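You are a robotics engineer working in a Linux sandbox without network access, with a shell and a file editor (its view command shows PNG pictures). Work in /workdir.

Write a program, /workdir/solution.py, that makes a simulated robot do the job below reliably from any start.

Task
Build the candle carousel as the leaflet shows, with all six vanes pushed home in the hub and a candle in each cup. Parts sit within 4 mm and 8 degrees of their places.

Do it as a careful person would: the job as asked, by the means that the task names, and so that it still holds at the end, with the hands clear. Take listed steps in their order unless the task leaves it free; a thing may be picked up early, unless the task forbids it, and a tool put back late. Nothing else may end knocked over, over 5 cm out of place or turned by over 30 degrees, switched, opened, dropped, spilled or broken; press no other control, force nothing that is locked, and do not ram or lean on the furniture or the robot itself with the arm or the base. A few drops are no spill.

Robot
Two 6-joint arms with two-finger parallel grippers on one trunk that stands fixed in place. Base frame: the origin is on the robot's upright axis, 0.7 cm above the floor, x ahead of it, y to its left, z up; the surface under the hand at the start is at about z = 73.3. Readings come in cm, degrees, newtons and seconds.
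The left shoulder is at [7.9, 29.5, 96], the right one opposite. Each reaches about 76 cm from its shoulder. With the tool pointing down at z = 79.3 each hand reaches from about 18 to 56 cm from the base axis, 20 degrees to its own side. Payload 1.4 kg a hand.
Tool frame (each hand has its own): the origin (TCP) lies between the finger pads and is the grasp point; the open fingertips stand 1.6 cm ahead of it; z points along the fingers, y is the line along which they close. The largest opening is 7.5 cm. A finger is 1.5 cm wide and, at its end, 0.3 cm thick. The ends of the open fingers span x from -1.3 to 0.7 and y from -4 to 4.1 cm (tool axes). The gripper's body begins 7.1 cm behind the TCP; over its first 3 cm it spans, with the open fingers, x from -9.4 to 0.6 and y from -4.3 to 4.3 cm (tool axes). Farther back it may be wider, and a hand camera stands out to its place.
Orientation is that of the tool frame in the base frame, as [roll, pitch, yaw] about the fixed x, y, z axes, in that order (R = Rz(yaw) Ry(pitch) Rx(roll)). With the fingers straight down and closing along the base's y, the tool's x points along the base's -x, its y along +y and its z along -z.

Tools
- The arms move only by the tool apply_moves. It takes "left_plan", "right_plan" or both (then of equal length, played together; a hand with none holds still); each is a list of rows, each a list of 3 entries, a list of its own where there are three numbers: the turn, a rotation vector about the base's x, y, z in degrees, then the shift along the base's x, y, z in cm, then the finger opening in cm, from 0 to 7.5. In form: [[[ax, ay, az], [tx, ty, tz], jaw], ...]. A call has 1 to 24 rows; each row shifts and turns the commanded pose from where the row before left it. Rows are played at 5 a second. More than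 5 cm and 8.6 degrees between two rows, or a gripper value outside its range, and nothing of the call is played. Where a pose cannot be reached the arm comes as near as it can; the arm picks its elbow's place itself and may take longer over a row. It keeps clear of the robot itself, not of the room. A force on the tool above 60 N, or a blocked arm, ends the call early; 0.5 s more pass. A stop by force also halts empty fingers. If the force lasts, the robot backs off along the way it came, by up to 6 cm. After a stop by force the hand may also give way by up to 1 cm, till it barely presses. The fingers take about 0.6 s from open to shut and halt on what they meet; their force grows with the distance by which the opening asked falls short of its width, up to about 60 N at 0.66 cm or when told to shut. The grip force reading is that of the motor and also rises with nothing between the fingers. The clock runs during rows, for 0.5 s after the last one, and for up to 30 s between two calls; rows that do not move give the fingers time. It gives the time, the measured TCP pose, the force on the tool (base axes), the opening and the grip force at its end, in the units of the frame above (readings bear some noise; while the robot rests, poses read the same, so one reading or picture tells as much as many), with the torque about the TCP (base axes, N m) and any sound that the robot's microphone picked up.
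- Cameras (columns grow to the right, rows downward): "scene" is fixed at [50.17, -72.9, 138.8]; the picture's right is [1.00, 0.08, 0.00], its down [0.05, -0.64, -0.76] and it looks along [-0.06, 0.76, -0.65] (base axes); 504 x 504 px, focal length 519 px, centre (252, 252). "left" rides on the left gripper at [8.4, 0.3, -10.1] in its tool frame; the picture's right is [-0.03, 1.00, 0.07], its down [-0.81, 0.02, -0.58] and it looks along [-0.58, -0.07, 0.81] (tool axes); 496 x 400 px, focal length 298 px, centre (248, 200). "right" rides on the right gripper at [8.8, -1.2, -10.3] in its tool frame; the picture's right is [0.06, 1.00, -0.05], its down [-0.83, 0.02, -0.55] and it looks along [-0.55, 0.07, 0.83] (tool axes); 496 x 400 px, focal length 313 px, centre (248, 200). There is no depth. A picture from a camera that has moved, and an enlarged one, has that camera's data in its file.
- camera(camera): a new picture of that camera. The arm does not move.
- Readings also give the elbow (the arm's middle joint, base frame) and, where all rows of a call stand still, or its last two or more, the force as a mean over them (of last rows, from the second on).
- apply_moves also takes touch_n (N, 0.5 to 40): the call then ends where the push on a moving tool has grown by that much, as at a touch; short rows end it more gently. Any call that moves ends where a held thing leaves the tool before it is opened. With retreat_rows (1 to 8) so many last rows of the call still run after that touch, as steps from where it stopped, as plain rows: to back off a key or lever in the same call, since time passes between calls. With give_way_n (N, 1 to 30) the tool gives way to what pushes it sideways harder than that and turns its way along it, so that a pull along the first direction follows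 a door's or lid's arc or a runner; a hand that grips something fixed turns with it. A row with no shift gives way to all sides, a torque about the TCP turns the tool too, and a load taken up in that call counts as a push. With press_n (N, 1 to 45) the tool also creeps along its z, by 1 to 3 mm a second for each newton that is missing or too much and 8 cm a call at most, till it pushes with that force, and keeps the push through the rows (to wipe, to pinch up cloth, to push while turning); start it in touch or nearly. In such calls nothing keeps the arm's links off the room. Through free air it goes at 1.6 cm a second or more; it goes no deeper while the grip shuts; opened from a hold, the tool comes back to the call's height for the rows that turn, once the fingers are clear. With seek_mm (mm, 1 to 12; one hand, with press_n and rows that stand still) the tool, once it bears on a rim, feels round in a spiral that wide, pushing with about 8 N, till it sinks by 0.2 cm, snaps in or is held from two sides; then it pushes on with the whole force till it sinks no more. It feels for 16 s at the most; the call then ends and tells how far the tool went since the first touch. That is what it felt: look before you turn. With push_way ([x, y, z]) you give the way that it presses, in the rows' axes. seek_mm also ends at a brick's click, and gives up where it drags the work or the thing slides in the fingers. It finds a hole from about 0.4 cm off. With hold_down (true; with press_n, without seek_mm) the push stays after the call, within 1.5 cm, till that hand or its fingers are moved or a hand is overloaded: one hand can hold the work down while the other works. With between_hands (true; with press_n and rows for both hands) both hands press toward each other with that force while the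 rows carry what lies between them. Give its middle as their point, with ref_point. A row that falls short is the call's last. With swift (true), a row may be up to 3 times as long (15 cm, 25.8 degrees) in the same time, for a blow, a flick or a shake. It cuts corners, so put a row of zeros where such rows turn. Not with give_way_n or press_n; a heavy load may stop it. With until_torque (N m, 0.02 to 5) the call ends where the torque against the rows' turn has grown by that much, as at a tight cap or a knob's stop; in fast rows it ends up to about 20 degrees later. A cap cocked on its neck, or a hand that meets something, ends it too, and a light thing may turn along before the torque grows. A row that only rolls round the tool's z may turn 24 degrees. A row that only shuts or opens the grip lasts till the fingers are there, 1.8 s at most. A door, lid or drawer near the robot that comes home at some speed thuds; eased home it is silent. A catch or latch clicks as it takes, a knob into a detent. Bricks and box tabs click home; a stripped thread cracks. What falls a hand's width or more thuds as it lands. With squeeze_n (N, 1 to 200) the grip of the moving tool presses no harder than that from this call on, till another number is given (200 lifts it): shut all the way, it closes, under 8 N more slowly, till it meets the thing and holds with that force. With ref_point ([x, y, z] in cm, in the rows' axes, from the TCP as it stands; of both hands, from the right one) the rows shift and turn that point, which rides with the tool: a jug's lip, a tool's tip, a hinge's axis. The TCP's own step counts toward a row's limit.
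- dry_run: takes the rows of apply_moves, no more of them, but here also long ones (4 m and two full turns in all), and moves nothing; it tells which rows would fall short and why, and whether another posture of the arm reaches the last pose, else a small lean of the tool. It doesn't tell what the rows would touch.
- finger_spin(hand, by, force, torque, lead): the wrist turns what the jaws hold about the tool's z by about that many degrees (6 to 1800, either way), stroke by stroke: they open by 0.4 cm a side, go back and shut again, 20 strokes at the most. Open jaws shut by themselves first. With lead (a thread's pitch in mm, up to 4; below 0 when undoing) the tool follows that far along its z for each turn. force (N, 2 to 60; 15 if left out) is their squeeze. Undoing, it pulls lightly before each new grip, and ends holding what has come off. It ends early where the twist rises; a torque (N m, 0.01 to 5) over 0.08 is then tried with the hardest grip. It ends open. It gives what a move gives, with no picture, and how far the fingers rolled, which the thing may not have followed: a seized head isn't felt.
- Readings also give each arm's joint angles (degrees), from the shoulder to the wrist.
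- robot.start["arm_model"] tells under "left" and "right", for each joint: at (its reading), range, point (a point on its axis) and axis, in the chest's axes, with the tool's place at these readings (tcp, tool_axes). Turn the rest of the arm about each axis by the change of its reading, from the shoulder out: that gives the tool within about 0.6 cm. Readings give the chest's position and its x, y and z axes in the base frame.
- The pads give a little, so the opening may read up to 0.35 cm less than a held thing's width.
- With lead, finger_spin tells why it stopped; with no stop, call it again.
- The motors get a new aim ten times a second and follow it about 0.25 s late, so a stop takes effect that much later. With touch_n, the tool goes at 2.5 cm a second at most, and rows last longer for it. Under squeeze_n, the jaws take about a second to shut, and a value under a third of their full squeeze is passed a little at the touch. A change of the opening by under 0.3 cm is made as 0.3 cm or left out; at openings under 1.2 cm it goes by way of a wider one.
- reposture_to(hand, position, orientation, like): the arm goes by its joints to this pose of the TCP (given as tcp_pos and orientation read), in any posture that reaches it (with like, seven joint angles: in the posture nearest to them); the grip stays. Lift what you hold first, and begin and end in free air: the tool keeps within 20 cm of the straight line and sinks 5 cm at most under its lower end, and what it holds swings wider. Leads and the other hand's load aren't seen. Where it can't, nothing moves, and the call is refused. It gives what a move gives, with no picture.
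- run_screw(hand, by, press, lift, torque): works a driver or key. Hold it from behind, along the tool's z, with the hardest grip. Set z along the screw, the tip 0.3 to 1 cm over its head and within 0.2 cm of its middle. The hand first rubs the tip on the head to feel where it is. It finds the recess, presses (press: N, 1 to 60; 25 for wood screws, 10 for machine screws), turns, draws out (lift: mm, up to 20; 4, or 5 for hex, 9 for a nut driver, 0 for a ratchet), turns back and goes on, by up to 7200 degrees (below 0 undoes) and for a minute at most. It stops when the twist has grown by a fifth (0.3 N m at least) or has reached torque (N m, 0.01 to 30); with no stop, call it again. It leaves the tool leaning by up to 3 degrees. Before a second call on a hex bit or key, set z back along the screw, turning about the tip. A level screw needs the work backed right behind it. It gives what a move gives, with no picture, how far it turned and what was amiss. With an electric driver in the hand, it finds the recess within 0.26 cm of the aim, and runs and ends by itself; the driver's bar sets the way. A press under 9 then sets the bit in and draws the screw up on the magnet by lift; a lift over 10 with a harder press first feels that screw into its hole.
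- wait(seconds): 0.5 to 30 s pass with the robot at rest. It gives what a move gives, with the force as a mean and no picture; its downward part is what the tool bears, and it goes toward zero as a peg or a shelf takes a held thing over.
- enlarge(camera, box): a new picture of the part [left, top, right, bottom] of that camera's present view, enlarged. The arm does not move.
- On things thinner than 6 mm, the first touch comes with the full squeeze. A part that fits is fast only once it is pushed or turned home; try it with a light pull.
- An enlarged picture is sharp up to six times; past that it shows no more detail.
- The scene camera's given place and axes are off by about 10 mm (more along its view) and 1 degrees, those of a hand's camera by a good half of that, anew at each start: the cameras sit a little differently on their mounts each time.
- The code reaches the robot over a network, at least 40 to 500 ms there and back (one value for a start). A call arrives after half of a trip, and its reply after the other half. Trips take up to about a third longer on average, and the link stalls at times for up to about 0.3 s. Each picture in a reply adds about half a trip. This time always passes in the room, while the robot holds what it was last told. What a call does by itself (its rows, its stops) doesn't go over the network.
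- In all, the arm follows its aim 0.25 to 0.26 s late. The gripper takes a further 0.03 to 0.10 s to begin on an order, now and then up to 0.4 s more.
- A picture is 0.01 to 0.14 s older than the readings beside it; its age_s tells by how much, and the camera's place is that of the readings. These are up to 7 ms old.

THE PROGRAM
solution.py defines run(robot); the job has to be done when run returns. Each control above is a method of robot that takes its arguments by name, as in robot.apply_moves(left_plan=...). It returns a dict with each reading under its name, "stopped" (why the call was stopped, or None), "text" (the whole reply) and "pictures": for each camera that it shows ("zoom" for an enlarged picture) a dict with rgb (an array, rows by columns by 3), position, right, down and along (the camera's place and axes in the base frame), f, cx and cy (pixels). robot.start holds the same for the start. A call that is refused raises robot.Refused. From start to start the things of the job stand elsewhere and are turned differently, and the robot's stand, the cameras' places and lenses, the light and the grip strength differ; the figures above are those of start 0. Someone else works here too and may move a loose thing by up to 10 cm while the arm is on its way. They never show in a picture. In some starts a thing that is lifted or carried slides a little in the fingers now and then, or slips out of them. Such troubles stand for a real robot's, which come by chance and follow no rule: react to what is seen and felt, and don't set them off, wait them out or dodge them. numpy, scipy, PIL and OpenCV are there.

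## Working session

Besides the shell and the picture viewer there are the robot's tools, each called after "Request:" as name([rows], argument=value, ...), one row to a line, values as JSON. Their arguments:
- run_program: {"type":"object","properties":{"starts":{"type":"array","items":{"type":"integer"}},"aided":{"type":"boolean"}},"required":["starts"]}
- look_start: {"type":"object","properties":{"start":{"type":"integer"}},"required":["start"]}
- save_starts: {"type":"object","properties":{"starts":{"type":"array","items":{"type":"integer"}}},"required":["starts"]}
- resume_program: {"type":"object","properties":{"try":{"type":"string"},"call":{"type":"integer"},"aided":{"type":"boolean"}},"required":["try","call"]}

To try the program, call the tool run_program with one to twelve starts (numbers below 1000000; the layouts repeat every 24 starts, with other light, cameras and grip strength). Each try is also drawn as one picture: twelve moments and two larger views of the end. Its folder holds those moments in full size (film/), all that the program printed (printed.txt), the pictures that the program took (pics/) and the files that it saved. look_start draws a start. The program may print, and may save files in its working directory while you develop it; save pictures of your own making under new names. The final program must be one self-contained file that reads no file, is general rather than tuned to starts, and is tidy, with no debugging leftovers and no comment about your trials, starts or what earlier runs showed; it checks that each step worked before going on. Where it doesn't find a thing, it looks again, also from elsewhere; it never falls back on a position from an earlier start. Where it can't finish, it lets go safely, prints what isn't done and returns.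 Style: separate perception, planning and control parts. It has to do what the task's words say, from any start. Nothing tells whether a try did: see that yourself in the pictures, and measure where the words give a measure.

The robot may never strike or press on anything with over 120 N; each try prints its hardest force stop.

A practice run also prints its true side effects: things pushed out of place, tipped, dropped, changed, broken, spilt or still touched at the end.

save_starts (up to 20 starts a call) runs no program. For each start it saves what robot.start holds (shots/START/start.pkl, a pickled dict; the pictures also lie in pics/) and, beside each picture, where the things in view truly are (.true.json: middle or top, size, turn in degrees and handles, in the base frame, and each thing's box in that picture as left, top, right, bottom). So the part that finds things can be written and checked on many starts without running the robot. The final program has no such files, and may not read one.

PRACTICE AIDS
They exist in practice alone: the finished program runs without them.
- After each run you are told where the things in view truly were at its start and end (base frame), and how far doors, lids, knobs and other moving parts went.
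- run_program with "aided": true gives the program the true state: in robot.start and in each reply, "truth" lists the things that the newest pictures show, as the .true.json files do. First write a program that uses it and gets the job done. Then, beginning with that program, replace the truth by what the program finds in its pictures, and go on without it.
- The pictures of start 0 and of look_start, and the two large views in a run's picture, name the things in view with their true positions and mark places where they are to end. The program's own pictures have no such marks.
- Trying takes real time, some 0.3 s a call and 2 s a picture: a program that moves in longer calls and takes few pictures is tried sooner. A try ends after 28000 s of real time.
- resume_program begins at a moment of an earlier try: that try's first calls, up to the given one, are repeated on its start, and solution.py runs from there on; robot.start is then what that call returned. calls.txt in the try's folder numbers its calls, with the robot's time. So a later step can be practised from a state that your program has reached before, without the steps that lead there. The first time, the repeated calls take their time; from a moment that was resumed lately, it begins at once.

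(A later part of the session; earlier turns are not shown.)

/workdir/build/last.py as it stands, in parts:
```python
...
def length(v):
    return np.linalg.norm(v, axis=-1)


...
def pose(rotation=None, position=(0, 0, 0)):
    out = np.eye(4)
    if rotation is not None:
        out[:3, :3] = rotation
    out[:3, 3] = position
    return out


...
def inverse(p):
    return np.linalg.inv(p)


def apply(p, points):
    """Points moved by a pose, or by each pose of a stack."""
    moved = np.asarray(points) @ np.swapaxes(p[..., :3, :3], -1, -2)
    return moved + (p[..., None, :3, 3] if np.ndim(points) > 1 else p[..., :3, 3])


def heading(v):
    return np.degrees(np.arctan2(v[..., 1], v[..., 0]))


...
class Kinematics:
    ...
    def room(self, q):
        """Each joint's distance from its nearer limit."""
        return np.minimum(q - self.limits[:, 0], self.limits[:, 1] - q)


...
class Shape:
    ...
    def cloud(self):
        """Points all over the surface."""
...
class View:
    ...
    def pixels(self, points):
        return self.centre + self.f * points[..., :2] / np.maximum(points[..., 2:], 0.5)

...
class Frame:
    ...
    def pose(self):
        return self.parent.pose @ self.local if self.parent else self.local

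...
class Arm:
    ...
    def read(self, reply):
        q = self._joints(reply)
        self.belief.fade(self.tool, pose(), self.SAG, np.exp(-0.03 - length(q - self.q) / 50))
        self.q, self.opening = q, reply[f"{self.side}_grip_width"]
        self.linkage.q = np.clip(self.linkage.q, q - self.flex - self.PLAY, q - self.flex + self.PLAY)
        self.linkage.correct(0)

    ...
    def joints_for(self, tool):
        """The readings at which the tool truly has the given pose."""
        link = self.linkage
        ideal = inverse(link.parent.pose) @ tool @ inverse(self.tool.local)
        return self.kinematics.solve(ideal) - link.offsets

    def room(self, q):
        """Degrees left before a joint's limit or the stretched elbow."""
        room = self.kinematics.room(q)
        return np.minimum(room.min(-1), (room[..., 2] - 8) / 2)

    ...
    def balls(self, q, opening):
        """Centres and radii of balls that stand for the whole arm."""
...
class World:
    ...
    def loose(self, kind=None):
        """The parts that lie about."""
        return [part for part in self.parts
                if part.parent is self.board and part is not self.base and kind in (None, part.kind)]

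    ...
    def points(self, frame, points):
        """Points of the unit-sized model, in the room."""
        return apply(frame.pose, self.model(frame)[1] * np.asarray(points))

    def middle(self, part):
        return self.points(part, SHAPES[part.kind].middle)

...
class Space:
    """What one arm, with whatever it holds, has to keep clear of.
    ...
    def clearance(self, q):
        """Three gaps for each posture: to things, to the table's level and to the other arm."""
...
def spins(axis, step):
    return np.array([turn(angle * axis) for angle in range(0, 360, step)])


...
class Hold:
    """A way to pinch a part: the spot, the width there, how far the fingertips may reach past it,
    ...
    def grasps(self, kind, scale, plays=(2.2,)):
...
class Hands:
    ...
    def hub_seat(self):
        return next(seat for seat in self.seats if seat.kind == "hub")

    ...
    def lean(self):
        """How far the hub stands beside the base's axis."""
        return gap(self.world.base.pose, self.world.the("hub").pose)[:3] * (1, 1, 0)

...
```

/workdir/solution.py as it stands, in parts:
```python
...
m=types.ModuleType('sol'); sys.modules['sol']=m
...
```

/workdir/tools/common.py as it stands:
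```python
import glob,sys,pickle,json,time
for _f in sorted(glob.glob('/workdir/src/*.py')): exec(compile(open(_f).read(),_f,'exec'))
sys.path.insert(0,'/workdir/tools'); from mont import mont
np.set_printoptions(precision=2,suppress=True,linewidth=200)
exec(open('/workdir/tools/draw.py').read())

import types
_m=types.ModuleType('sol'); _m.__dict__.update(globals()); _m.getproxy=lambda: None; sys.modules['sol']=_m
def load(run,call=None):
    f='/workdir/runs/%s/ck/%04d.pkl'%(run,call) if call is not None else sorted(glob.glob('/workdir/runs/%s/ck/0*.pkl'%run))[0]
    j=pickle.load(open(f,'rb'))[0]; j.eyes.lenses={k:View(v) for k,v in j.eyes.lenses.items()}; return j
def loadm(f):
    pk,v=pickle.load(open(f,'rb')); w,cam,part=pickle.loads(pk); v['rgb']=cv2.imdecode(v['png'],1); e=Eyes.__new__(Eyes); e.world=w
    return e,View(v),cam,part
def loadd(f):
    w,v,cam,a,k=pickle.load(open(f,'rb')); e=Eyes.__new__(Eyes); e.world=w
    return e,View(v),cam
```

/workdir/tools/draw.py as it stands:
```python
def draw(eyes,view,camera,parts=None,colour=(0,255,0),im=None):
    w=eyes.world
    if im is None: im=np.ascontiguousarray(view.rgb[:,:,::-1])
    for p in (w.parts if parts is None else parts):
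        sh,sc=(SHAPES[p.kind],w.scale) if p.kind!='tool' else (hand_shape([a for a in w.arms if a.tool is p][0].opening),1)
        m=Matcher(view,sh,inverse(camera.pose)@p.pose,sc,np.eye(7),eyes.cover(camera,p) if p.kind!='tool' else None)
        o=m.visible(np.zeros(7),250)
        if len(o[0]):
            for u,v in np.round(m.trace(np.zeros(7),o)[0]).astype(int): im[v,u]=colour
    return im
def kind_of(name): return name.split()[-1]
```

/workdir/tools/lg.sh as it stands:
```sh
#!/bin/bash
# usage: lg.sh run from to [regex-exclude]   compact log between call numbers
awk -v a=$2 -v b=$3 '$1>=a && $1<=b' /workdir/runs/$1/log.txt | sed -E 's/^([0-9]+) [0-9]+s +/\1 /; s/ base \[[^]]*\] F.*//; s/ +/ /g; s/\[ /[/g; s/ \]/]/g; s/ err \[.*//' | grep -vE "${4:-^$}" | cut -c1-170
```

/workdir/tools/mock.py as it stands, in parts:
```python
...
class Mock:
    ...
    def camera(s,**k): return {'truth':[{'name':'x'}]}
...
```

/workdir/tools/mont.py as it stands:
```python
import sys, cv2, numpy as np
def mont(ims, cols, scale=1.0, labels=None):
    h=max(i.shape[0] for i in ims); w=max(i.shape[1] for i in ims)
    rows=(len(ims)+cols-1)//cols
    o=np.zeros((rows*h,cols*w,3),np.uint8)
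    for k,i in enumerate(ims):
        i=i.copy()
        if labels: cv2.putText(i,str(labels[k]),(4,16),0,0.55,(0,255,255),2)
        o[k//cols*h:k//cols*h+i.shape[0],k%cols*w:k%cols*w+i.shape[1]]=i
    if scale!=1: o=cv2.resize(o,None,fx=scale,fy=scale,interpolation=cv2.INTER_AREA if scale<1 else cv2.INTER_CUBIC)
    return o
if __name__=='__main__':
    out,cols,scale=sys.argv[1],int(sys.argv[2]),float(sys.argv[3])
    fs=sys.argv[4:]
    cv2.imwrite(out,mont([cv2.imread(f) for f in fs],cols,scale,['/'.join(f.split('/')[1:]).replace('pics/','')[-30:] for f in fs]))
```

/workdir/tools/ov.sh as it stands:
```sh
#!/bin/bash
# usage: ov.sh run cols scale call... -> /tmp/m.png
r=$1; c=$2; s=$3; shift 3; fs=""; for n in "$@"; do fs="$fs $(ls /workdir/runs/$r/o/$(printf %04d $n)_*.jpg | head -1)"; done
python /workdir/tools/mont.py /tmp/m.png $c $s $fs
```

```bash
cd /workdir && tools/lg.sh 032_start19 900 954 'see.*(candle|post|bridge|turntable|base) True|inspected'; echo;  tools/lg.sh 032_start19 1012 1026 'see.*(candle|post|bridge|turntable|base) True|inspected'
```

```text
900 grip 0 4.91 49.7
901 see right hub True q0.90 n156 s2 [-0.16 -0.06 -0.16 0.53 -0.53 0.51]
903 * hub swung 61.36813590568943 [-0.16 0.09 -0.1 0.1 0.05 -0.16]
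905 glide left 1 [44.37 17.49 95.27] q [7. 26. 126. -25. -73. -79.]
906 see left hub True q0.85 n107 s4 [-0.2 -0.07 -0.08 -0.41 -0.24 0.3]
906 see left vane True q0.92 n176 s0 [-0.03 -0.03 -0.01 0.79 -0.04 -0.17]
907 see right hub True q0.77 n183 s1 [-0. 0.01 -0.03 0.05 0.06 0.02]
907 see right vane True q0.98 n48 s5 [0.16 0.07 0.09 -0.56 0.82 -0.25]
909 glide left 1 [44.45 16.68 95.1] q [6. 26. 126. -27. -72. -82.]
909 steer 0 True 1.0->1.0 [-0.08 -0.22 0.19 0.08 -0.34 -0.03]
910 see left hub True q0.90 n117 s2 [0.03 0.02 0.02 -0.07 -0.2 0.27]
910 see left vane True q0.93 n176 s1 [0.01 -0. 0.02 0.12 0.21 -0.05]
911 see right hub True q0.79 n183 s1 [-0. 0. -0.02 0.11 0.01 0.01]
911 see right vane True q1.00 n44 s1 [0.04 0.03 0.02 -0.11 0.07 -0.16]
918 steer 7 True 9.4->0.8 [-0.55 -0.98 0.02 -0.08 -0.17 -0.54]
920 glide left 1 [44.6 16.05 95.34] q [5. 26. 126. -27. -71. -82.]
920 * vane at 0.25 [0.13 0.28 0.05 0.04 0.04 -0.54]
921 see left hub True q0.92 n136 s3 [-0.01 -0.07 -0.06 -0.25 -0.28 0.05]
921 see left vane True q0.83 n174 s13 [0.06 0.14 0.19 -0.99 0.46 0.11]
922 see right hub True q0.77 n183 s1 [-0. 0. -0.01 0.09 -0. 0.01]
922 see right vane None q0.96 n23 s12 [-0.16 -0.08 -0.03 -0.7 0.81 0.11]
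923 see scene hub True q0.98 n48 s3 [0.1 0.09 0.02 -0.02 -0.02 -0.08]
923 see scene vane False q0.89 n196 s58 [0.29 -0.14 0.13 1.09 -0.08 -1.88]
925 steer 2 True 2.9->0.4 [-0.21 -0.36 -0.01 -0.45 -0.37 0.31]
927 glide left 1 [44.23 15.3 95.38] q [4. 26. 126. -27. -72. -82.]
927 * vane at -0.4 [-0.25 -0.33 0.04 0.42 0.35 -1.38]
930 see left hub True q0.89 n152 s2 [0.02 -0.04 0.04 -0.45 -0.51 0.04]
930 regain left vane True from 0.78 [0.61 0.23 -0.1 0.18 -0.02 2.68]
930 see left vane True q0.96 n164 s0 [-0.14 0.5 0.41 -2.52 -0.34 -0.85]
931 see right hub True q0.77 n181 s2 [0. -0.03 -0.04 0.43 -0.25 0.18]
931 see right vane None q1.00 n16 s2 [0.16 0.06 0.1 -0.44 0.48 0.02]
932 see scene hub True q0.95 n50 s1 [0.03 -0.01 -0. -0.24 0.06 0.09]
932 see scene vane True q0.89 n187 s11 [-0.14 -0.05 -0. 1. 0.59 -0.86]
932 * vane pushed 8 [1.24 0.51 4.54] [0.52 1.23 -0.06 0.97 -0.4 4.42]
935 see left hub True q0.91 n124 s3 [0.07 -0.15 0.03 -0.29 -0.53 0.01]
935 regain left vane False from 0.82 
935 see left vane True q0.92 n169 s25 [-0.08 0.4 -0.04 -2.8 0.09 -0.98]
936 see right hub True q0.77 n182 s2 [0.01 0.01 0.05 0.15 -0.03 0.42]
936 see right vane None q1.00 n22 s45 [-0.26 -0.04 -0.15 0.58 -2.1 -0.74]
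937 see scene hub True q0.95 n48 s7 [0.08 -0.04 -0. -0.13 0.03 0.09]
937 see scene vane False q0.88 n191 s162 [0.61 0.08 -0. 0.44 0.97 0.08]
937 * vane pushed 14 [1.68 0.08 2.18] [0.1 1.68 0.05 0.32 0.37 2.12]
940 see left hub True q0.88 n139 s1 [0.06 -0.03 -0.14 -0.25 -0.14 0.21]
940 see left vane True q0.93 n168 s12 [-0.08 0.14 0.08 -1.44 -0.28 -0.65]
941 see right hub True q0.78 n182 s1 [0.01 -0.03 0.02 0.26 0.05 0.12]
941 see right vane True q0.89 n27 s49 [-0.3 -0.04 -0.23 0.53 -2.09 -0.51]
941 * vane pushed 20 [1.48 0.17 1.15] [0.23 1.47 0.02 -0.79 0.16 0.82]
944 see left hub True q0.87 n136 s2 [0.09 -0.1 -0.11 -0.2 -0.21 0.1]
944 see left vane True q0.93 n166 s17 [-0.09 0.24 0.06 -2.12 -0.34 -0.66]
945 see right hub True q0.78 n182 s2 [0.02 0.02 0.02 -0.03 0.56 0.2]
945 see right vane None q0.89 n22 s31 [-0.23 -0.04 -0.16 0.48 -1.69 -0.23]
946 see scene hub True q0.91 n50 s3 [0.01 -0.1 0.01 -0.07 -0.05 -0.2]
946 see scene vane False q0.42 n196 s50 [0.31 0. -0.01 -0.24 0.42 1.6]
946 * vane pushed 26 [1.76 0.07 1.87] [0.13 1.75 0.06 0.02 0.04 1.87]
949 glide left 1 [44.62 16.01 94.69] q [5. 30. 125. -34. -75. -86.]
949 TROUBLE the vane does not go in ['step', 'fit_vane']
949 CHECKPOINT stock scale 0.9898
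950 regain left vane True from 0.22 [0.17 -0.17 -0.01 -0.48 0.45 -0.14]
951 grip 6.55 6.59 0.0
953 glide right 1 [41.52 -2.44 98.41] q [30. 4. 123. -7. 25. -17.]
954 CHECKPOINT before vane scale 0.9898
954 PLAN -48.6 left relay None 0.3s

1012 grip 1.72 1.72 0.0
1014 glide left 1 [42.75 18.82 96.13] q [10. 24. 122. -7. -79. -67.]
1015 grip 6.55 6.59 0.0
1017 glide right 1 [41.31 -2.17 98.6] q [30. 4. 122. -6. 26. -18.]
1018 see left hub False q0.71 n168 s56 [0.58 -0.66 -0.73 -1.38 -4.48 0.74]
1018 see left vane True q0.71 n169 s17 [0.25 -0.11 -0.01 -4.29 3.08 -4.66]
1019 see right hub False q0.40 n159 s26 [-0.09 -0.02 -0.02 0.83 -1.42 -3.87]
1020 see scene hub False q0.94 n185 s116 [-0.53 0.58 0.07 2.69 4.81 -0.08]
1020 see scene vane False q0.73 n176 s64 [-0.65 0.5 -0.01 0.38 1.16 1.68]
1020 TROUBLE the vane or its seat is not where it should be ['step', 'fit_vane', 'verify', 'gauge', 'observe']
1020 CHECKPOINT stock scale 0.9899
1022 glide left 1 [41.46 23.41 96.99] q [17. 28. 110. 38. -82. -31.]
```

```bash
cd /workdir && grep -E "^(9(1[0-9]|2[0-9]|3[0-9]|4[0-9])|10[89][0-9]|11[01][0-9]) .*(glide|steer)" runs/032_start17/log.txt | sed -E 's/ +/ /g' | cut -c1-170; tools/ov.sh 032_start17 3 0.8 929 930 939 940 1163 1166 1187 1196 1167 2>/dev/null; sed -n 933,946p runs/032_start17/calls.txt | cut -c1-250
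```

```text
912 1816s glide right 1 [ 49.71 -25.61 81.35] q [ 10. 43. 83. 52. 3. -79.] err [-0.06 -0.08 0.79 0.07 0. -0.01]
917 1829s glide right 2 [ 44.35 -23.96 88.12] q [-0. 41. 74. 72. 12. 36.] err [ 0.09 -0.46 0.98 -0.17 0.02 0.01]
924 1847s glide left 3 [ 36.89 -14.68 91.16] q [-57. 37. 125. -63. -6. 62.] err [-0.15 0.6 -0.08 1.04 0.19 0.34]
928 1851s glide left 1 [ 38.47 -17.16 91.5 ] q [-57. 41. 117. -61. -5. 61.] err [-0. 0.96 -0.15 1.63 -0.48 0.15]
932 1856s glide left 1 [ 39.69 -19.23 91.32] q [-58. 45. 110. -60. -5. 61.] err [-0.12 1. -0.17 2.17 -0.46 0.18]
938 1866s steer 6 False 13.8->7.1 [-0.27 0.08 -1.14 0.69 0.42 0.91]
945 1876s steer 5 False 10.2->9.6 [-0.36 -0.08 -1.56 -0.9 -0.38 1.7 ]
947 1880s glide left 1 [ 37.62 -15.47 90.03] q [-56. 41. 122. -66. -8. 62.] err [-0.04 0.14 -0.86 -0.04 0.29 -0.04]
1081 2231s glide right 1 [ 43.89 -24.36 88.03] q [-0. 41. 76. 72. 12. 36.] err [ 0.24 0.1 -0.52 0.18 0.35 0.12]
1088 2247s glide left 3 [ 36.68 -15.03 90.08] q [-57. 42. 125. -71. -7. 62.] err [-0.11 0.06 0.06 1.57 0.39 0.37]
1092 2252s glide left 1 [ 38.21 -17.12 89.84] q [-58. 45. 117. -67. -5. 62.] err [-0.3 0.38 -0.55 1.33 -0.32 0.18]
1096 2257s glide left 1 [ 39.7 -19.39 88.31] q [-58. 52. 108. -66. -5. 63.] err [-0.18 0.68 -1.29 0.03 -0.55 -0.07]
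1106 2275s steer 10 False 20.3->3.1 [-0.14 -0.46 -0.08 -1.79 -2.11 0.6 ]
1114 2288s steer 6 False 20.2->7.9 [-0.46 -1.02 0.53 -6.91 -5.56 1.67]
1116 2292s glide left 1 [ 40.76 -18.65 86.06] q [-55. 60. 107. -76. -10. 64.] err [-0.3 0.58 -1.24 1.99 0.45 0.08]
933 1063.0 s apply_moves
934 1064.3 s apply_moves
935 1065.5 s apply_moves
936 1066.8 s apply_moves
937 1068.1 s apply_moves
938 1069.4 s apply_moves
939 1069.6 s enlarge
940 1069.9 s enlarge
941 1071.3 s apply_moves
942 1072.6 s apply_moves
943 1073.9 s apply_moves
944 1075.2 s apply_moves
945 1076.5 s apply_moves
946 1076.7 s dry_run
```

View /tmp/m.png

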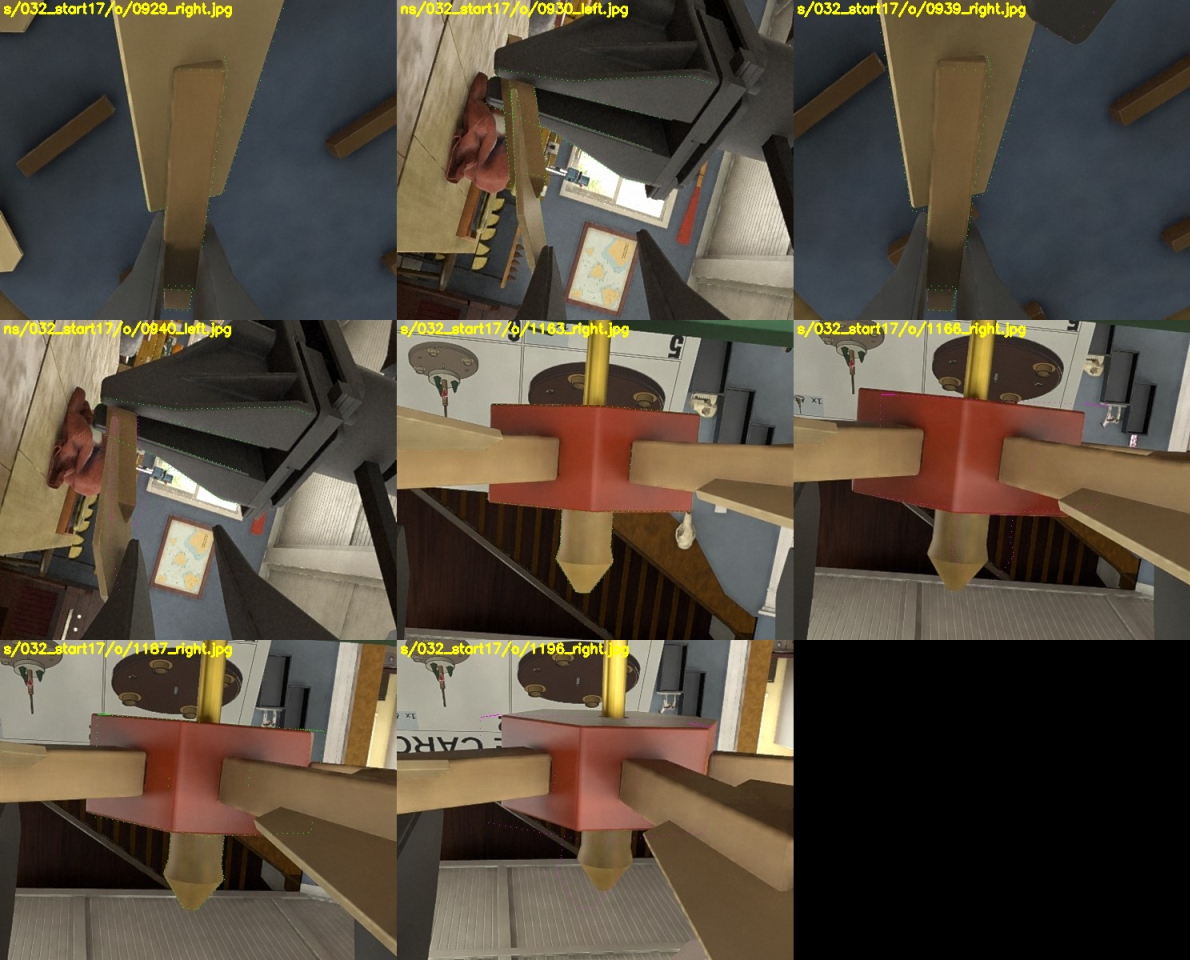

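```bash
cd /workdir && cat > /tmp/a.py <<'E'
exec(open('/workdir/tools/common.py').read())
for run in ('032_start11','032_start17','032_start12'):
  print(run)
  for f in sorted(glob.glob(f'/workdir/runs/{run}/ck/[01]*.pkl')):
    j=pickle.load(open(f,'rb'))[0]; w=j.world
    if not j.hub_seat.done: continue
    d=np.degrees
    print(f[-8:-4],'tt',d(w.the('turntable').pose[:2,2]).round(1),'hub',d(w.the('hub').pose[:2,2]).round(1),'lean',j.lean()[:2],'z %.2f'%(w.the('hub').pose[2,3]-w.base.pose[2,3]),'off',w.arms[1].linkage.offsets.round(1),w.arms[0].linkage.offsets.round(1))
E
timeout 200 python /tmp/a.py
```

```text
032_start11
0859 tt [-0.1  0.4] hub [ 1.  -0.1] lean [-0.02  0.1 ] z 18.49 off [-0.3  1.   0.2 -1.3  2.4  1.5] [0.5 1.2 0.1 1.8 0.6 2.8]
0965 tt [-0.3  0.7] hub [-0.3  1.4] lean [-0.1   0.21] z 18.54 off [-0.2  0.9  0.1 -1.2  2.4  1.6] [0.5 1.1 0.1 1.8 0.6 2.8]
1079 tt [-2.   1.3] hub [-4.4  2.2] lean [-0.59  0.37] z 18.50 off [-0.2  1.2 -0.1 -1.2  2.4  1.6] [0.6 1.1 0.1 1.8 0.6 2.9]
1183 tt [-3.1  0.9] hub [-5.1  0.8] lean [-0.89  0.27] z 18.53 off [-0.2  1.1 -0.1 -1.2  2.4  1.6] [0.7 1.2 0.  1.9 0.6 2.9]
1290 tt [-3.5 -0. ] hub [-5.6 -1.1] lean [-1.02  0.  ] z 18.56 off [-0.1  1.1 -0.2 -1.2  2.4  1.6] [ 0.7  1.2 -0.1  2.   0.6  3. ]
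1391 tt [-3.5 -0.4] hub [-4.7 -1.3] lean [-1.01 -0.09] z 18.58 off [-0.1  1.1 -0.2 -1.2  2.4  1.5] [ 0.7  1.2 -0.1  2.   0.7  3. ]
1410 tt [-3.5 -0.3] hub [-4.7 -1.3] lean [-1.01 -0.09] z 18.55 off [-0.1  1.2 -0.2 -1.2  2.4  1.5] [ 0.7  1.2 -0.1  2.   0.7  2.9]
1413 tt [-3.3 -0.3] hub [-4.7 -1.3] lean [-0.97 -0.07] z 18.55 off [-0.1  1.2 -0.2 -1.2  2.4  1.5] [ 0.7  1.2 -0.1  2.   0.7  2.9]
1522 tt [-1.2 -0.2] hub [-0.6  0.1] lean [-0.35 -0.04] z 18.64 off [-0.2  1.3 -0.3 -1.2  2.4  1.4] [ 0.7  1.2 -0.1  2.   0.7  3. ]
032_start17
0679 tt [-0.2  0.3] hub [0.  0.5] lean [-0.03  0.06] z 18.24 off [-0.4  0.8 -0.5 -0.1  1.2  2.2] [ 0.1  1.3 -0.6 -3.4  0.4  0.6]
0790 tt [-0.   0.4] hub [0.4 1.3] lean [0.   0.12] z 18.37 off [-0.2  0.5 -0.3 -0.1  1.3  2.3] [ 0.1  1.4 -0.6 -3.4  0.6  0.5]
0898 tt [-1.9  1.4] hub [-3.2  3.3] lean [-0.54  0.38] z 18.27 off [-0.3  0.6 -0.3 -0.1  1.3  2.2] [ 0.1  1.2 -0.5 -3.4  0.7  0.6]
0945 tt [-1.9  1.4] hub [-3.2  3.3] lean [-0.54  0.38] z 18.29 off [-0.3  0.5 -0.3 -0.1  1.3  2.2] [ 0.1  1.2 -0.4 -3.4  0.7  0.6]
0949 tt [-2.3  1.4] hub [-3.2  3.3] lean [-0.64  0.4 ] z 18.29 off [-0.3  0.5 -0.3 -0.1  1.3  2.2] [ 0.1  1.2 -0.4 -3.4  0.7  0.6]
1064 tt [-2.9  1.4] hub [-5.1  2.4] lean [-0.8   0.39] z 18.26 off [-0.3  0.5 -0.5  0.   1.4  2.3] [ 0.1  1.1 -0.4 -3.4  0.7  0.6]
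1114 tt [-2.9  1.4] hub [-5.1  2.4] lean [-0.8   0.39] z 18.27 off [-0.3  0.5 -0.5  0.1  1.4  2.4] [ 0.1  1.2 -0.4 -3.5  0.8  0.6]
1118 tt [-3.   1.2] hub [-5.1  2.3] lean [-0.83  0.34] z 18.27 off [-0.3  0.5 -0.5  0.1  1.4  2.4] [ 0.1  1.2 -0.4 -3.5  0.8  0.6]
1166 tt [-3.   1.2] hub [-3.9  2.5] lean [-0.99  0.28] z 18.33 off [-0.2  0.4 -0.5  0.1  1.3  2.5] [ 0.1  1.2 -0.3 -3.5  0.7  0.6]
1176 tt [-3.9 -1. ] hub [-5.3 -0.4] lean [-0.98 -0.21] z 18.27 off [-0.2  0.4 -0.5  0.   1.3  2.5] [ 0.1  1.2 -0.3 -3.5  0.7  0.6]
1196 tt [-3.9 -1.1] hub [-4.5 -1.2] lean [-1.06 -0.41] z 18.32 off [-0.2  0.4 -0.6  0.1  1.4  2.5] [ 0.1  1.2 -0.3 -3.5  0.7  0.6]
1205 tt [-3.9 -0.2] hub [-5.2 -0.1] lean [-1.09 -0.05] z 18.35 off [-0.2  0.4 -0.6  0.1  1.4  2.5] [ 0.1  1.2 -0.3 -3.5  0.7  0.6]
1283 tt [-2.3  0.1] hub [-2.8  0.1] lean [-0.61  0.05] z 18.35 off [-0.2  0.4 -0.6  0.1  1.4  2.5] [ 0.1  1.2 -0.4 -3.5  0.8  0.6]
1413 tt [-1.9 -0.6] hub [-2.5 -0.2] lean [-0.48 -0.12] z 18.27 off [-0.3  0.6 -0.6  0.1  1.4  2.4] [-0.   1.2 -0.4 -3.4  0.8  0.6]
1418 tt [-1.9 -0.6] hub [-2.5 -0.2] lean [-0.48 -0.12] z 18.28 off [-0.3  0.6 -0.6  0.1  1.4  2.4] [-0.   1.2 -0.4 -3.4  0.8  0.6]
1419 tt [-1.7 -0.3] hub [-2.5 -0.2] lean [-0.42 -0.03] z 18.28 off [-0.3  0.6 -0.6  0.1  1.4  2.4] [-0.   1.2 -0.4 -3.4  0.8  0.6]
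1542 tt [-0.9  0.1] hub [-0.2  0.2] lean [-0.21  0.08] z 18.25 off [-0.3  0.7 -0.6  0.   1.4  2.4] [-0.   1.1 -0.4 -3.4  0.8  0.6]
032_start12
0584 tt [0.1 0.5] hub [0.3 0.4] lean [0.07 0.15] z 18.50 off [-1.   0.9 -0.2  3.1  1.3 -1.4] [-0.1  1.   0.   2.5 -1.4 -0.6]
0694 tt [-0.   1.1] hub [-0.5  1.8] lean [0.   0.34] z 18.59 off [-1.1  0.8 -0.2  3.3  1.3 -1.4] [-0.1  1.1 -0.2  2.7 -1.3 -1. ]
0794 tt [-0.8  1.9] hub [-1.3  2.6] lean [-0.22  0.57] z 18.62 off [-1.   0.7 -0.2  3.4  1.4 -1.4] [-0.1  0.9  0.1  2.7 -1.4 -1.1]
0893 tt [-3.2  1.5] hub [-4.7 -0.6] lean [-0.91  0.43] z 18.50 off [-1.   0.7 -0.   3.3  1.5 -1.4] [-0.   0.9  0.1  2.8 -1.5 -0.8]
0912 tt [-3.2  1.5] hub [-4.7 -0.6] lean [-0.91  0.43] z 18.50 off [-1.   0.8 -0.1  3.3  1.5 -1.4] [-0.   0.9  0.1  2.8 -1.5 -0.8]
0917 tt [-3.5 -1.4] hub [-4.8 -0.5] lean [-0.99 -0.4 ] z 18.48 off [-1.   0.8 -0.2  3.3  1.5 -1.4] [-0.   0.9  0.1  2.8 -1.5 -0.8]
1023 tt [-3.6 -0.7] hub [-4.9 -0.4] lean [-1.02 -0.2 ] z 18.49 off [-1.   0.7 -0.3  3.4  1.6 -1.4] [-0.1  0.8  0.2  2.8 -1.5 -1. ]
1141 tt [-1.9 -0.5] hub [-1.5 -0.9] lean [-0.53 -0.13] z 18.57 off [-1.   0.8 -0.4  3.4  1.7 -1.4] [-0.1  0.8  0.2  2.8 -1.5 -0.9]
1255 tt [-0.2 -0.2] hub [ 0.1 -0.1] lean [-0.03 -0.04] z 18.57 off [-1.1  0.9 -0.4  3.4  1.7 -1.5] [-0.1  0.7  0.2  2.8 -1.5 -0.9]
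```

```bash
cd /workdir && cat > /tmp/a.py <<'E'
exec(open('/workdir/tools/common.py').read())
for call in (1166,1196):
  j=load('032_start17',call); w=j.world; arm=w.arms[1]
  c,r=arm.balls(arm.q,arm.opening); loc=apply(inverse(arm.tool.pose),c)
  print(arm.opening,arm.camera.local[:3,3])
  for p in w.parts:
    if p.parent is w.board: continue
    d=length(c[:,None]-w.points(p,SHAPES[p.kind].cloud))-r[:,None]; i,k=np.unravel_index(d.argmin(),d.shape)
    if d.min()<3: print(call,p.kind,'%.2f'%d.min(),loc[i],r[i].round(2),SHAPES[p.kind].cloud[k],heading(p.pose[:3,0]).round())
E
timeout 200 python /tmp/a.py; ls runs/032_start17/pics | sed -n '1,3p'; tools/ov.sh 032_start17 2 1 1170 1176 1200 1167
```

```text
7.1 [ 7.29 -0.49 -9.23]
1166 hub 1.23 [-0.34  3.59  1.72] 0.14 [-2.5  -1.44  2.26] -90.0
1166 vane 0.85 [0.41 3.72 0.62] 0.22 [ 3.58 -0.53  0.23] 150.0
1166 vane 0.55 [ 0.37 -3.99 -0.1 ] 0.26 [ 4.42 -0.99 -0.57] -150.0
1166 vane 1.85 [-0.34  3.59  1.72] 0.14 [ 2.4  -0.53 -0.17] 89.0
7.1 [ 7.29 -0.49 -9.23]
1196 hub 1.07 [ 0.23 -3.73  1.65] 0.14 [ 2.5  -0.58  1.58] -85.0
1196 vane 1.63 [ 0.35  3.95 -0.94] 0.31 [ 3.19 -0.53  0.23] 155.0
1196 vane 1.13 [ 0.34 -4.01 -0.95] 0.31 [ 4.08 -0.94 -0.54] -145.0
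1196 vane 0.11 [0.51 3.66 1.66] 0.14 [ 2.8  -0.53 -0.17] 96.0
000_left.json
000_left.png
000_right.jsonls: cannot access '/workdir/runs/032_start17/o/1200_*.jpg': No such file or directory
ls: cannot access '/workdir/runs/032_start17/o/1167_*.jpg': No such file or directory
```

View /tmp/m.png

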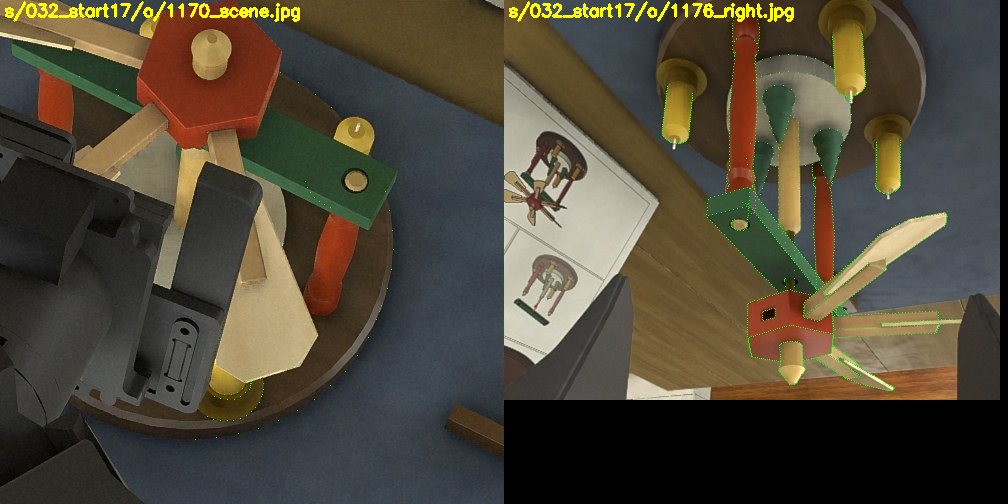

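```bash
cd /workdir && ls runs/032_start7/ck | grep -E '^[0-9]' | tail -3; cat > /tmp/a.py <<'E'
exec(open('/workdir/tools/common.py').read())
f=sorted(glob.glob('/workdir/runs/032_start7/ck/[01]*.pkl'))[-1]
j=pickle.load(open(f,'rb'))[0]; w=j.world; arm=w.arms[1]; part=w.loose('vane')[0]
print(part.pose, w.board.pose[2,3], apply(inverse(w.board.pose),part.pose[:3,3]), arm.kinematics.limits, arm.kinematics.bend, arm.kinematics.upper,arm.kinematics.fore,arm.kinematics.link,arm.kinematics.wrist_in_tool)
sp=Space(w,arm,2.0,None)
for x in (2.3,3.2,3.6):
 for yaw in (0,180):
  for tilt in range(20,70,5):
    h=Hold((x,0,0),1.25,(0.2,0.45),(tilt,tilt,tilt),0,rot(yaw*Z),spins(X,5))
    for g in h.grasps('vane',w.scale,(0.7,)):
      T=part.pose@g.local; q=arm.joints_for(T); room=arm.room(q); ok=(room>0)&(T[:,2,2]<-0.2)
      if ok.any():
        c=sp.clearance(q[ok])[:,0]; i=c.argmax()
        if c[i]>0: print(x,yaw,tilt,g.pinch[2].round(2),'lean %.0f room %.1f elbow %.0f clr %.2f'%(np.degrees(np.arcsin(T[ok][i,2,1])),room[ok][i],q[ok][i,2],c[i]))
E
timeout 200 python /tmp/a.py
```

```text
1309.pkl
1314.pkl
1315.pkl
[[ -0.56   0.68  -0.47  68.43]
 [ -0.82  -0.38   0.43 -11.28]
 [  0.12   0.63   0.77  74.28]
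 [  0.     0.     0.     1.  ]] 74.98466580663566 [24.17 17.8  -0.59] [[-110.    110.  ]
 [ -88.    118.  ]
 [  13.75  175.  ]
 [ -88.     88.  ]
 [ -88.     88.  ]
 [-118.    118.  ]] 13.747691945015518 26.3976987633392 25.22567343005931 7.39737584052101 [ -4.4   -0.   -16.63]
2.3 180 25 1.49 lean -34 room 3.6 elbow 29 clr 0.00
2.3 180 30 1.49 lean -29 room 6.6 elbow 35 clr 0.04
2.3 180 35 1.49 lean -24 room 8.2 elbow 38 clr 0.09
2.3 180 40 1.49 lean -19 room 9.1 elbow 40 clr 0.15
2.3 180 45 1.49 lean -9 room 0.3 elbow 22 clr 0.30
2.3 180 50 1.49 lean -4 room 2.1 elbow 26 clr 0.37
2.3 180 50 1.26 lean -4 room 1.2 elbow 24 clr 0.14
2.3 180 55 1.49 lean -19 room 21.4 elbow 65 clr 0.07
3.2 180 20 1.49 lean -39 room 5.4 elbow 33 clr 0.07
3.2 180 25 1.49 lean -34 room 8.6 elbow 39 clr 0.11
3.2 180 30 1.49 lean -24 room 2.4 elbow 27 clr 0.21
3.2 180 35 1.49 lean -19 room 4.4 elbow 31 clr 0.28
3.2 180 35 1.26 lean -19 room 3.8 elbow 29 clr 0.04
3.2 180 40 1.49 lean -14 room 5.5 elbow 33 clr 0.34
3.2 180 40 1.26 lean -14 room 4.9 elbow 32 clr 0.10
3.2 180 45 1.49 lean -9 room 6.2 elbow 34 clr 0.39
3.2 180 45 1.26 lean -9 room 5.7 elbow 33 clr 0.17
3.2 180 50 1.49 lean -4 room 6.8 elbow 35 clr 0.44
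3.2 180 50 1.26 lean -4 room 6.4 elbow 34 clr 0.24
3.2 180 55 1.49 lean -19 room 23.0 elbow 68 clr 0.14
3.6 180 20 1.49 lean -39 room 7.6 elbow 37 clr 0.11
3.6 180 25 1.49 lean -29 room 2.4 elbow 27 clr 0.13
3.6 180 25 1.26 lean -29 room 1.7 elbow 25 clr 0.01
3.6 180 30 1.49 lean -24 room 5.2 elbow 32 clr 0.16
3.6 180 30 1.26 lean -24 room 4.7 elbow 31 clr 0.04
3.6 180 35 1.49 lean -19 room 6.5 elbow 35 clr 0.27
3.6 180 35 1.26 lean -19 room 6.1 elbow 34 clr 0.09
3.6 180 40 1.49 lean -14 room 7.3 elbow 36 clr 0.34
3.6 180 40 1.26 lean -14 room 6.9 elbow 36 clr 0.15
3.6 180 45 1.49 lean -9 room 7.8 elbow 37 clr 0.42
3.6 180 45 1.26 lean -9 room 7.4 elbow 37 clr 0.21
3.6 180 50 1.49 lean -4 room 8.3 elbow 38 clr 0.44
3.6 180 50 1.26 lean -4 room 7.9 elbow 38 clr 0.29
3.6 180 55 1.49 lean -19 room 23.7 elbow 69 clr 0.17
3.6 180 55 1.26 lean -19 room 23.4 elbow 68 clr 0.02
```

```bash
cd /workdir && grep -E "regain (left|right|scene) [a-z]+ True" runs/03[0-2]_*/log.txt | sed -E 's/\[ +/[/; s/ +/ /g' | awk -F'[][]' '{split($2,a," "); d=sqrt(a[1]^2+a[2]^2); if (d>0.9) print $1,d,a[6]}' | sed 's#runs/##; s#/log.txt##' | cut -c1-100; grep -E "not where it was" runs/03[0-2]_*/log.txt | cut -c1-90; head -c 1500 runs/032_start20/printed.txt
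```

```text
030_start12:304 722s regain right candle True from 0.60  1.25539 6.78
030_start12:393 984s regain right candle True  0.910659 -1.33
030_start13:317 644s regain left candle True from 0.34  0.974936 -1.61
030_start13:465 972s regain left candle True from 0.28  1.11606 -0.16
030_start13:964 2457s regain left hub True from 0.75  1.29808 -19.43
030_start14:879 2566s regain scene vane True  2.37609 -11.69
030_start14:890 2601s regain left vane True  1.85068 -2.64
030_start14:915 2634s regain right candle True from 0.75  1.12004 -0.27
030_start14:1174 3322s regain right bridge True  2.79251 174.9
030_start14:1212 3438s regain left vane True  1.77054 -1.25
030_start16:19 27s regain scene post True  0.955877 0.48
030_start16:221 462s regain left candle True from 0.77  2.4026 3.89
030_start16:222 465s regain scene base True from 0.22  1.00449 4.01
030_start16:230 503s regain scene base True from -0.00  23.0457 -25.3
030_start16:237 522s regain right base True from 0.34  10.6965 9.81
030_start16:245 531s regain scene vane True  2.2713 -19.23
030_start16:283 631s regain scene base True from 0.23  10.4996 -8.1
030_start17:614 1477s regain right vane True from 0.21  2.41506 5.7
030_start17:1068 2963s regain right vane True from 0.62  2.13235 -1.91
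030_start17:1078 2977s regain scene vane True  1.52555 -1.18
030_start17:1105 3057s regain left hub True from 0.79  1.28316 11.2
032_start0:779 1307s regain scene base True from 0.27  0.982344 -0.43
032_start0:845 1495s regain right vane True from 0.23  1.7184 -1.1
032_start0:850 1513s regain right vane True from 0.13  1.85594 -1.43
032_start0:895 1627s regain scene vane True  1.42411 -1.42
032_start11:64 109s regain right post True  2.70148 -6.04
032_start11:462 907s regain scene vane True  1.18966 -9.98
032_start22:83 127s regain left turntable True from 0.75  3.1293 1.39
032_start22:160 305s regain left turntable True from 0.90  1.58114 4.39
032_start22:198 346s regain left turntable True from 0.90  1.55926 0.17
032_start22:246 447s regain right turntable True from 0.89  1.63625 14.46
032_start22:290 505s regain left turntable True from 0.46  2.10874 -1.83
032_start22:295 519s regain right base True from 0.64  1.09932 -0.57
032_start22:299 532s regain right base True from 0.69  1.08757 -0.83
032_start22:317 574s regain right turntable True from 0.86  1.97185 0.06
032_start22:365 637s regain right turntable True from 0.59  1.41039 -4.47
032_start22:370 651s regain left base True from 0.64  1.1407 0.27
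032_start22:374 665s regain left base True from 0.70  1.12792 0.44
032_start4:65 104s regain right candle True  1.17137 179.19
runs/030_start13/log.txt:957 2433s TROUBLE the vane is not where it was ['step', 'fit_vane
runs/030_start14/log.txt:246 532s TROUBLE the candle is not where it was ['step', 'fit_fro
runs/030_start17/log.txt:1072 2973s TROUBLE the vane is not where it was ['step', 'fit_van
runs/032_start0/log.txt:889 1623s TROUBLE the vane is not where it was ['step', 'fit_vane'
runs/032_start0/log.txt:1720 3713s TROUBLE the hub is not where it was ['step', 'fit_vane'
runs/032_start11/log.txt:512 1008s TROUBLE the candle is not where it was ['step', 'fit_fr
runs/032_start11/log.txt:665 1323s TROUBLE the post is not where it was ['step', 'fit_from
runs/032_start17/log.txt:1166 2400s TROUBLE the hub is not where it was ['step', 'fit_vane
runs/032_start17/log.txt:1196 2481s TROUBLE the hub is not where it was ['step', 'fit_vane
runs/032_start22/log.txt:153 297s TROUBLE the turntable is not where it was ['step', 'fit_
runs/032_start4/log.txt:317 610s TROUBLE the candle is not where it was ['step', 'fit_from
Setback: there is no way to grasp a candle.
Setback: there is no way to grasp a candle.
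Setback: there is no way to grasp a candle.
Setback: there is no way to grasp a candle.
Setback: there is no way to grasp a candle.
Setback: there is no way to grasp a candle.
Setback: there is no way to grasp a candle.
Setback: there is no way to grasp a candle.
['candle', 'post', 'post', 'bridge', 'hub', 'vane', 'vane', 'vane', 'vane', 'vane', 'vane']
```

```bash
cd /workdir && cat > /tmp/a.py <<'E'
import json,glob,numpy as np
for s in range(24):
    T={}
    for f in glob.glob(f'/workdir/shots/{s}/pics/*.true.json'):
        d=json.load(open(f)); d=d if isinstance(d,list) else d.get('things',d)
        for t in d: T[(t['name'],tuple(np.round(t['centre'])))]=t
    if s==0: print(sorted(set(k[0] for k in T))); print(list(T.values())[0])
    out=[]
    for key in ('candle','post'):
        out.append(key[0]+' '+' '.join('(%.0f,%.0f,%.0f)'%tuple(t['centre']) for k,t in sorted(T.items()) if key in k[0] and 'holder' not in k[0] and 'cup' not in k[0]))
    print(s,*out)
E
timeout 200 python /tmp/a.py
```

```text
['carousel bridge', 'carousel candle', 'carousel post', 'carousel project board', 'carousel turntable', 'carousel vane', 'vane hub']
{'name': 'carousel turntable', 'centre': [55.2, 24.5, 83.1], 'size': [8.5, 8.5, 18.0], 'yaw': -83.0, 'tilt': 0, 'foot_top_z': [74.1, 92.1], 'box': [239, 222, 297, 365]}
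0 c (29,46,76) (43,39,77) (45,36,77) (48,38,77) p (53,41,82) (54,36,82)
1 c (42,26,78) (46,33,78) (54,39,78) (66,33,78) p (63,34,84) (63,40,84)
2 c (41,32,77) (43,20,77) (54,20,77) (54,33,77) p (57,24,83) (57,29,83)
3 c (43,32,77) (44,27,77) (50,22,77) (69,17,77) p (65,23,83) (65,28,83)
4 c (24,40,76) (42,40,77) (51,54,77) (56,48,76) p (49,49,83) (50,44,83)
5 c (27,16,79) (30,42,78) (52,38,79) (54,28,79) p (49,36,84) (50,30,84)
6 c (34,36,77) (35,41,76) (44,39,77) (55,37,77) p (53,29,82) (53,35,82)
7 c (36,11,78) (42,36,78) (43,49,78) (46,48,78) p (54,42,84) (54,47,84)
8 c (31,14,77) (38,36,78) (50,24,78) (57,27,78) p (55,36,84) (56,30,84)
9 c (25,46,77) (31,47,77) (35,41,77) (43,35,77) p (49,39,83) (49,45,83)
10 c (40,26,78) (48,36,78) (56,41,78) (61,27,78) p (61,31,84) (62,37,84)
11 c (33,41,77) (36,33,78) (62,24,78) (65,18,76) p (57,29,84) (57,35,84)
12 c (30,17,78) (37,41,78) (46,47,78) (52,48,78) p (52,38,83) (52,43,83)
13 c (32,51,76) (33,38,77) (51,37,77) p (57,37,83) (57,42,83)
14 c (48,39,78) (49,34,78) (58,24,78) (60,18,78) p (55,28,84) (55,34,84)
15 c (30,49,76) (32,46,77) (57,41,77) (61,51,76) p (54,38,83) (54,44,83)
16 c (41,43,78) (49,48,77) (62,30,78) (65,14,77) p (56,42,84) (57,36,84)
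17 c (38,45,77) (39,34,78) (41,18,78) (61,44,77) p (62,31,84) (62,37,84)
18 c (36,50,76) (46,45,77) (54,46,77) (54,50,76) p (60,36,82) (60,41,82)
19 c (24,42,78) (42,42,78) (49,43,78) (56,38,78) p (49,38,84) (50,32,84)
20 c (34,6,79) (41,33,79) (60,28,79) (61,41,79) p (56,36,84) (56,42,84)
21 c (39,38,78) (47,35,78) (47,49,77) (56,34,78) p (53,36,83) (53,41,83)
22 c (48,41,77) (49,24,77) (51,32,77) (53,36,77) p (67,31,82) (67,36,82)
23 c (27,40,78) (27,51,78) (56,33,78) (56,45,78) p (52,39,84) (52,45,84)
```

```bash
cd /workdir && ls runs | grep -E "^02[4-9]" | tr '\n' ' '; echo; for r in runs/02[7-9]_start*; do echo -n "$(basename $r): $(tail -2 $r/log.txt | head -1 | cut -c1-50) ck=$(ls $r/ck | grep -cE '^[0-9]'); "; done | fold -w 220; cat exp/m1.py
```

```text
024_start5 025_start5 026_start5 027_start0 027_start1 027_start10 027_start11 027_start2 027_start3 027_start4 027_start5 027_start6 027_start7 027_start8 027_start9 029_start12 029_start13 029_start14 029_start15 029_start16 029_start17 029_start18 029_start19 029_start20 029_start21 029_start22 029_start23 
027_start0: 70 287s CHECKPOINT surveyed scale 0.9641 ck=1; 027_start1: 53 194s CHECKPOINT surveyed scale 1.0016 ck=1; 027_start10: 60 223s CHECKPOINT surveyed scale 1.0350 ck=1; 027_start11: 57 229s CHECKPOINT surveyed s
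cale 0.9971 ck=1; 027_start2: 52 217s CHECKPOINT surveyed scale 1.0306 ck=1; 027_start3: 53 221s CHECKPOINT surveyed scale 0.9743 ck=1; 027_start4: 94 323s CHECKPOINT surveyed scale 0.9903 ck=1; 027_start5: 69 246s CHECK
POINT surveyed scale 1.0269 ck=1; 027_start6: 53 218s CHECKPOINT surveyed scale 0.9881 ck=1; 027_start7: 52 194s CHECKPOINT surveyed scale 0.9992 ck=1; 027_start8: 52 241s CHECKPOINT surveyed scale 1.0050 ck=1; 027_start
9: 53 218s CHECKPOINT surveyed scale 1.0264 ck=1; 029_start12:  ck=0; 029_start13:  ck=0; 029_start14:  ck=0; 029_start15:  ck=0; 029_start16:  ck=0; 029_start17:  ck=0; 029_start18:  ck=0; 029_start19:  ck=0; 029_start2
0:  ck=0; 029_start21:  ck=0; 029_start22:  ck=0; 029_start23:  ck=0; def experiment(robot):
    r,n=os.environ['CK'].split('/'); n=int(n) if n else int(sorted(os.listdir('/workdir/runs/%s/ck'%r))[0][:4]); whole(robot,(r,n))
```

```bash
cd /workdir && ls runs/032_start11/ck | grep disc; ls runs/032_start23/ck | grep disc;  cat tools/draw.py; cat > /tmp/a.py <<'E'
exec(open('/workdir/tools/common.py').read())
out=[]
for run,d,call,at in (('032_start11',461,463,(43.7,5.1,77.5)),('032_start23',None,None,(38.5,13.4,77.2)),('032_start4',None,239,(40,9,77))):
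  j=load(run,call); w=j.world; p=min(w.loose('candle'),key=lambda p: length(w.middle(p)-at)); print(w.middle(p),w.base.pose[:3,3],p.pose[2,2])
  fs=sorted(glob.glob(f'/workdir/runs/{run}/ck/disc*.pkl'))
  f=[x for x in fs if d is None or '%04d'%d in x][0]
  e,view,cam=loadd(f); im=np.ascontiguousarray(view.rgb[:,:,::-1]); e.world=w
  draw(e,view,w.overview,[p],(0,255,0),im); c=view.pixels(apply(inverse(w.overview.pose),w.middle(p))).astype(int)
  out.append(cv2.resize(im[c[1]-60:c[1]+60,c[0]-60:c[0]+60],None,fx=3,fy=3))
cv2.imwrite('/tmp/m.png',np.hstack(out))
E
timeout 200 python /tmp/a.py; grep -nE "vet .* candle|discover|FORGET" runs/032_start23/log.txt runs/032_start4/log.txt | head -40 | cut -c1-150 | sed 's#runs/032_##; s#/log.txt##; s/  */ /g'
```

```text
disc0022.pkl
disc0462.pkl
disc0517.pkl
disc0672.pkl
disc0022.pkl
def draw(eyes,view,camera,parts=None,colour=(0,255,0),im=None):
    w=eyes.world
    if im is None: im=np.ascontiguousarray(view.rgb[:,:,::-1])
    for p in (w.parts if parts is None else parts):
        sh,sc=(SHAPES[p.kind],w.scale) if p.kind!='tool' else (hand_shape([a for a in w.arms if a.tool is p][0].opening),1)
        m=Matcher(view,sh,inverse(camera.pose)@p.pose,sc,np.eye(7),eyes.cover(camera,p) if p.kind!='tool' else None)
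        o=m.visible(np.zeros(7),250)
        if len(o[0]):
            for u,v in np.round(m.trace(np.zeros(7),o)[0]).astype(int): im[v,u]=colour
    return im
def kind_of(name): return name.split()[-1]
[43.71  5.11 77.49] [50.13  0.88 75.01] 0.999000758140523
start23:47:35 65s vet scene candle True [1.0, 1.0]
start23:50:36 66s vet scene candle True [1.0, 1.0]
start23:53:37 66s vet scene candle True [1.0, 1.0]
start23:56:38 67s vet scene candle True [0.93, 0.86]
start23:57:38 67s discover scene 16 missing []
start4:47:35 55s vet scene candle True [1.0, 1.0]
start4:50:36 56s vet scene candle True [0.98, 0.98]
start4:53:37 57s vet scene candle True [1.0, 1.0]
start4:56:38 58s FORGET candle [41.18 8.13 76.68]
start4:57:38 58s vet scene candle False [0.76, 0.76]
start4:60:39 65s FORGET candle [ 56.2 -16.77 75.03]
start4:61:39 65s vet scene candle False lying [0.3, 0.38]
start4:64:40 66s FORGET candle [ 38.85 -18.4 75.68]
start4:65:40 66s vet scene candle False lying [0.27, 0.21]
start4:68:41 67s FORGET candle [54. -1.84 75.93]
start4:69:41 67s vet scene candle False lying [0.64, 0.5]
start4:70:41 67s discover scene 15 missing ['candle']
start4:126:65 104s vet right candle True [0.79, 0.83]
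start4:177:81 125s vet scene candle True [0.74, 0.81]
start4:178:81 125s discover scene 16 missing []
start4:447:319 612s FORGET candle [39.55 9.47 76.38]
start4:460:325 617s vet scene candle True [1.0, 1.0]
start4:461:325 617s discover scene 16 missing []Traceback (most recent call last):
  File "/tmp/a.py", line 6, in <module>
    f=[x for x in fs if d is None or '%04d'%d in x][0]
      ~~~~~~~~~~~~~~~~~~~~~~~~~~~~~~~~~~~~~~~~~~~~~^^^
IndexError: list index out of range
```

View /tmp/m.png

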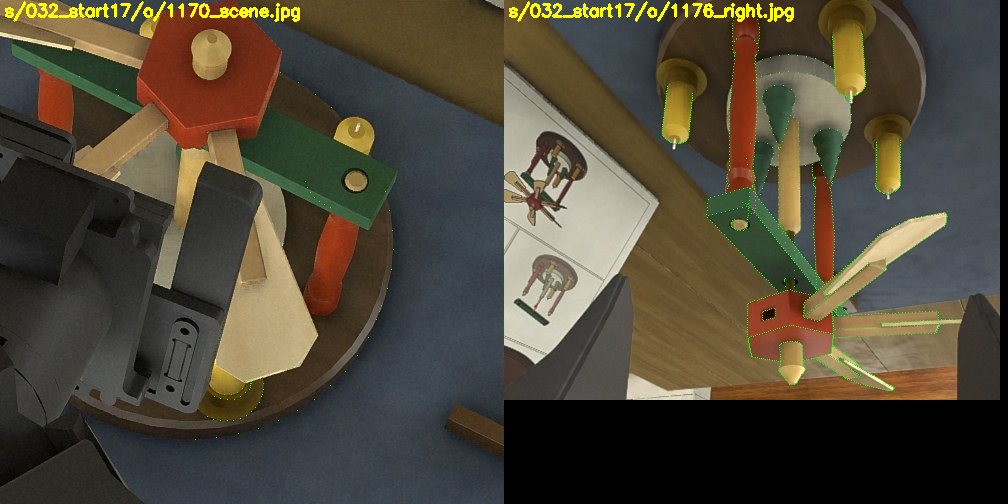

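```bash
cd /workdir && sed -i "s/'032_start11',461/'032_start11',462/" /tmp/a.py && timeout 200 python /tmp/a.py
```

```text
[43.71  5.11 77.49] [50.13  0.88 75.01] 0.999000758140523
[38.96 13.45 77.21] [45.02  8.16 75.66] 0.9922848456771731
[40.01  9.09 77.13] [45.69 14.26 74.17] 0.9966881379156937
```

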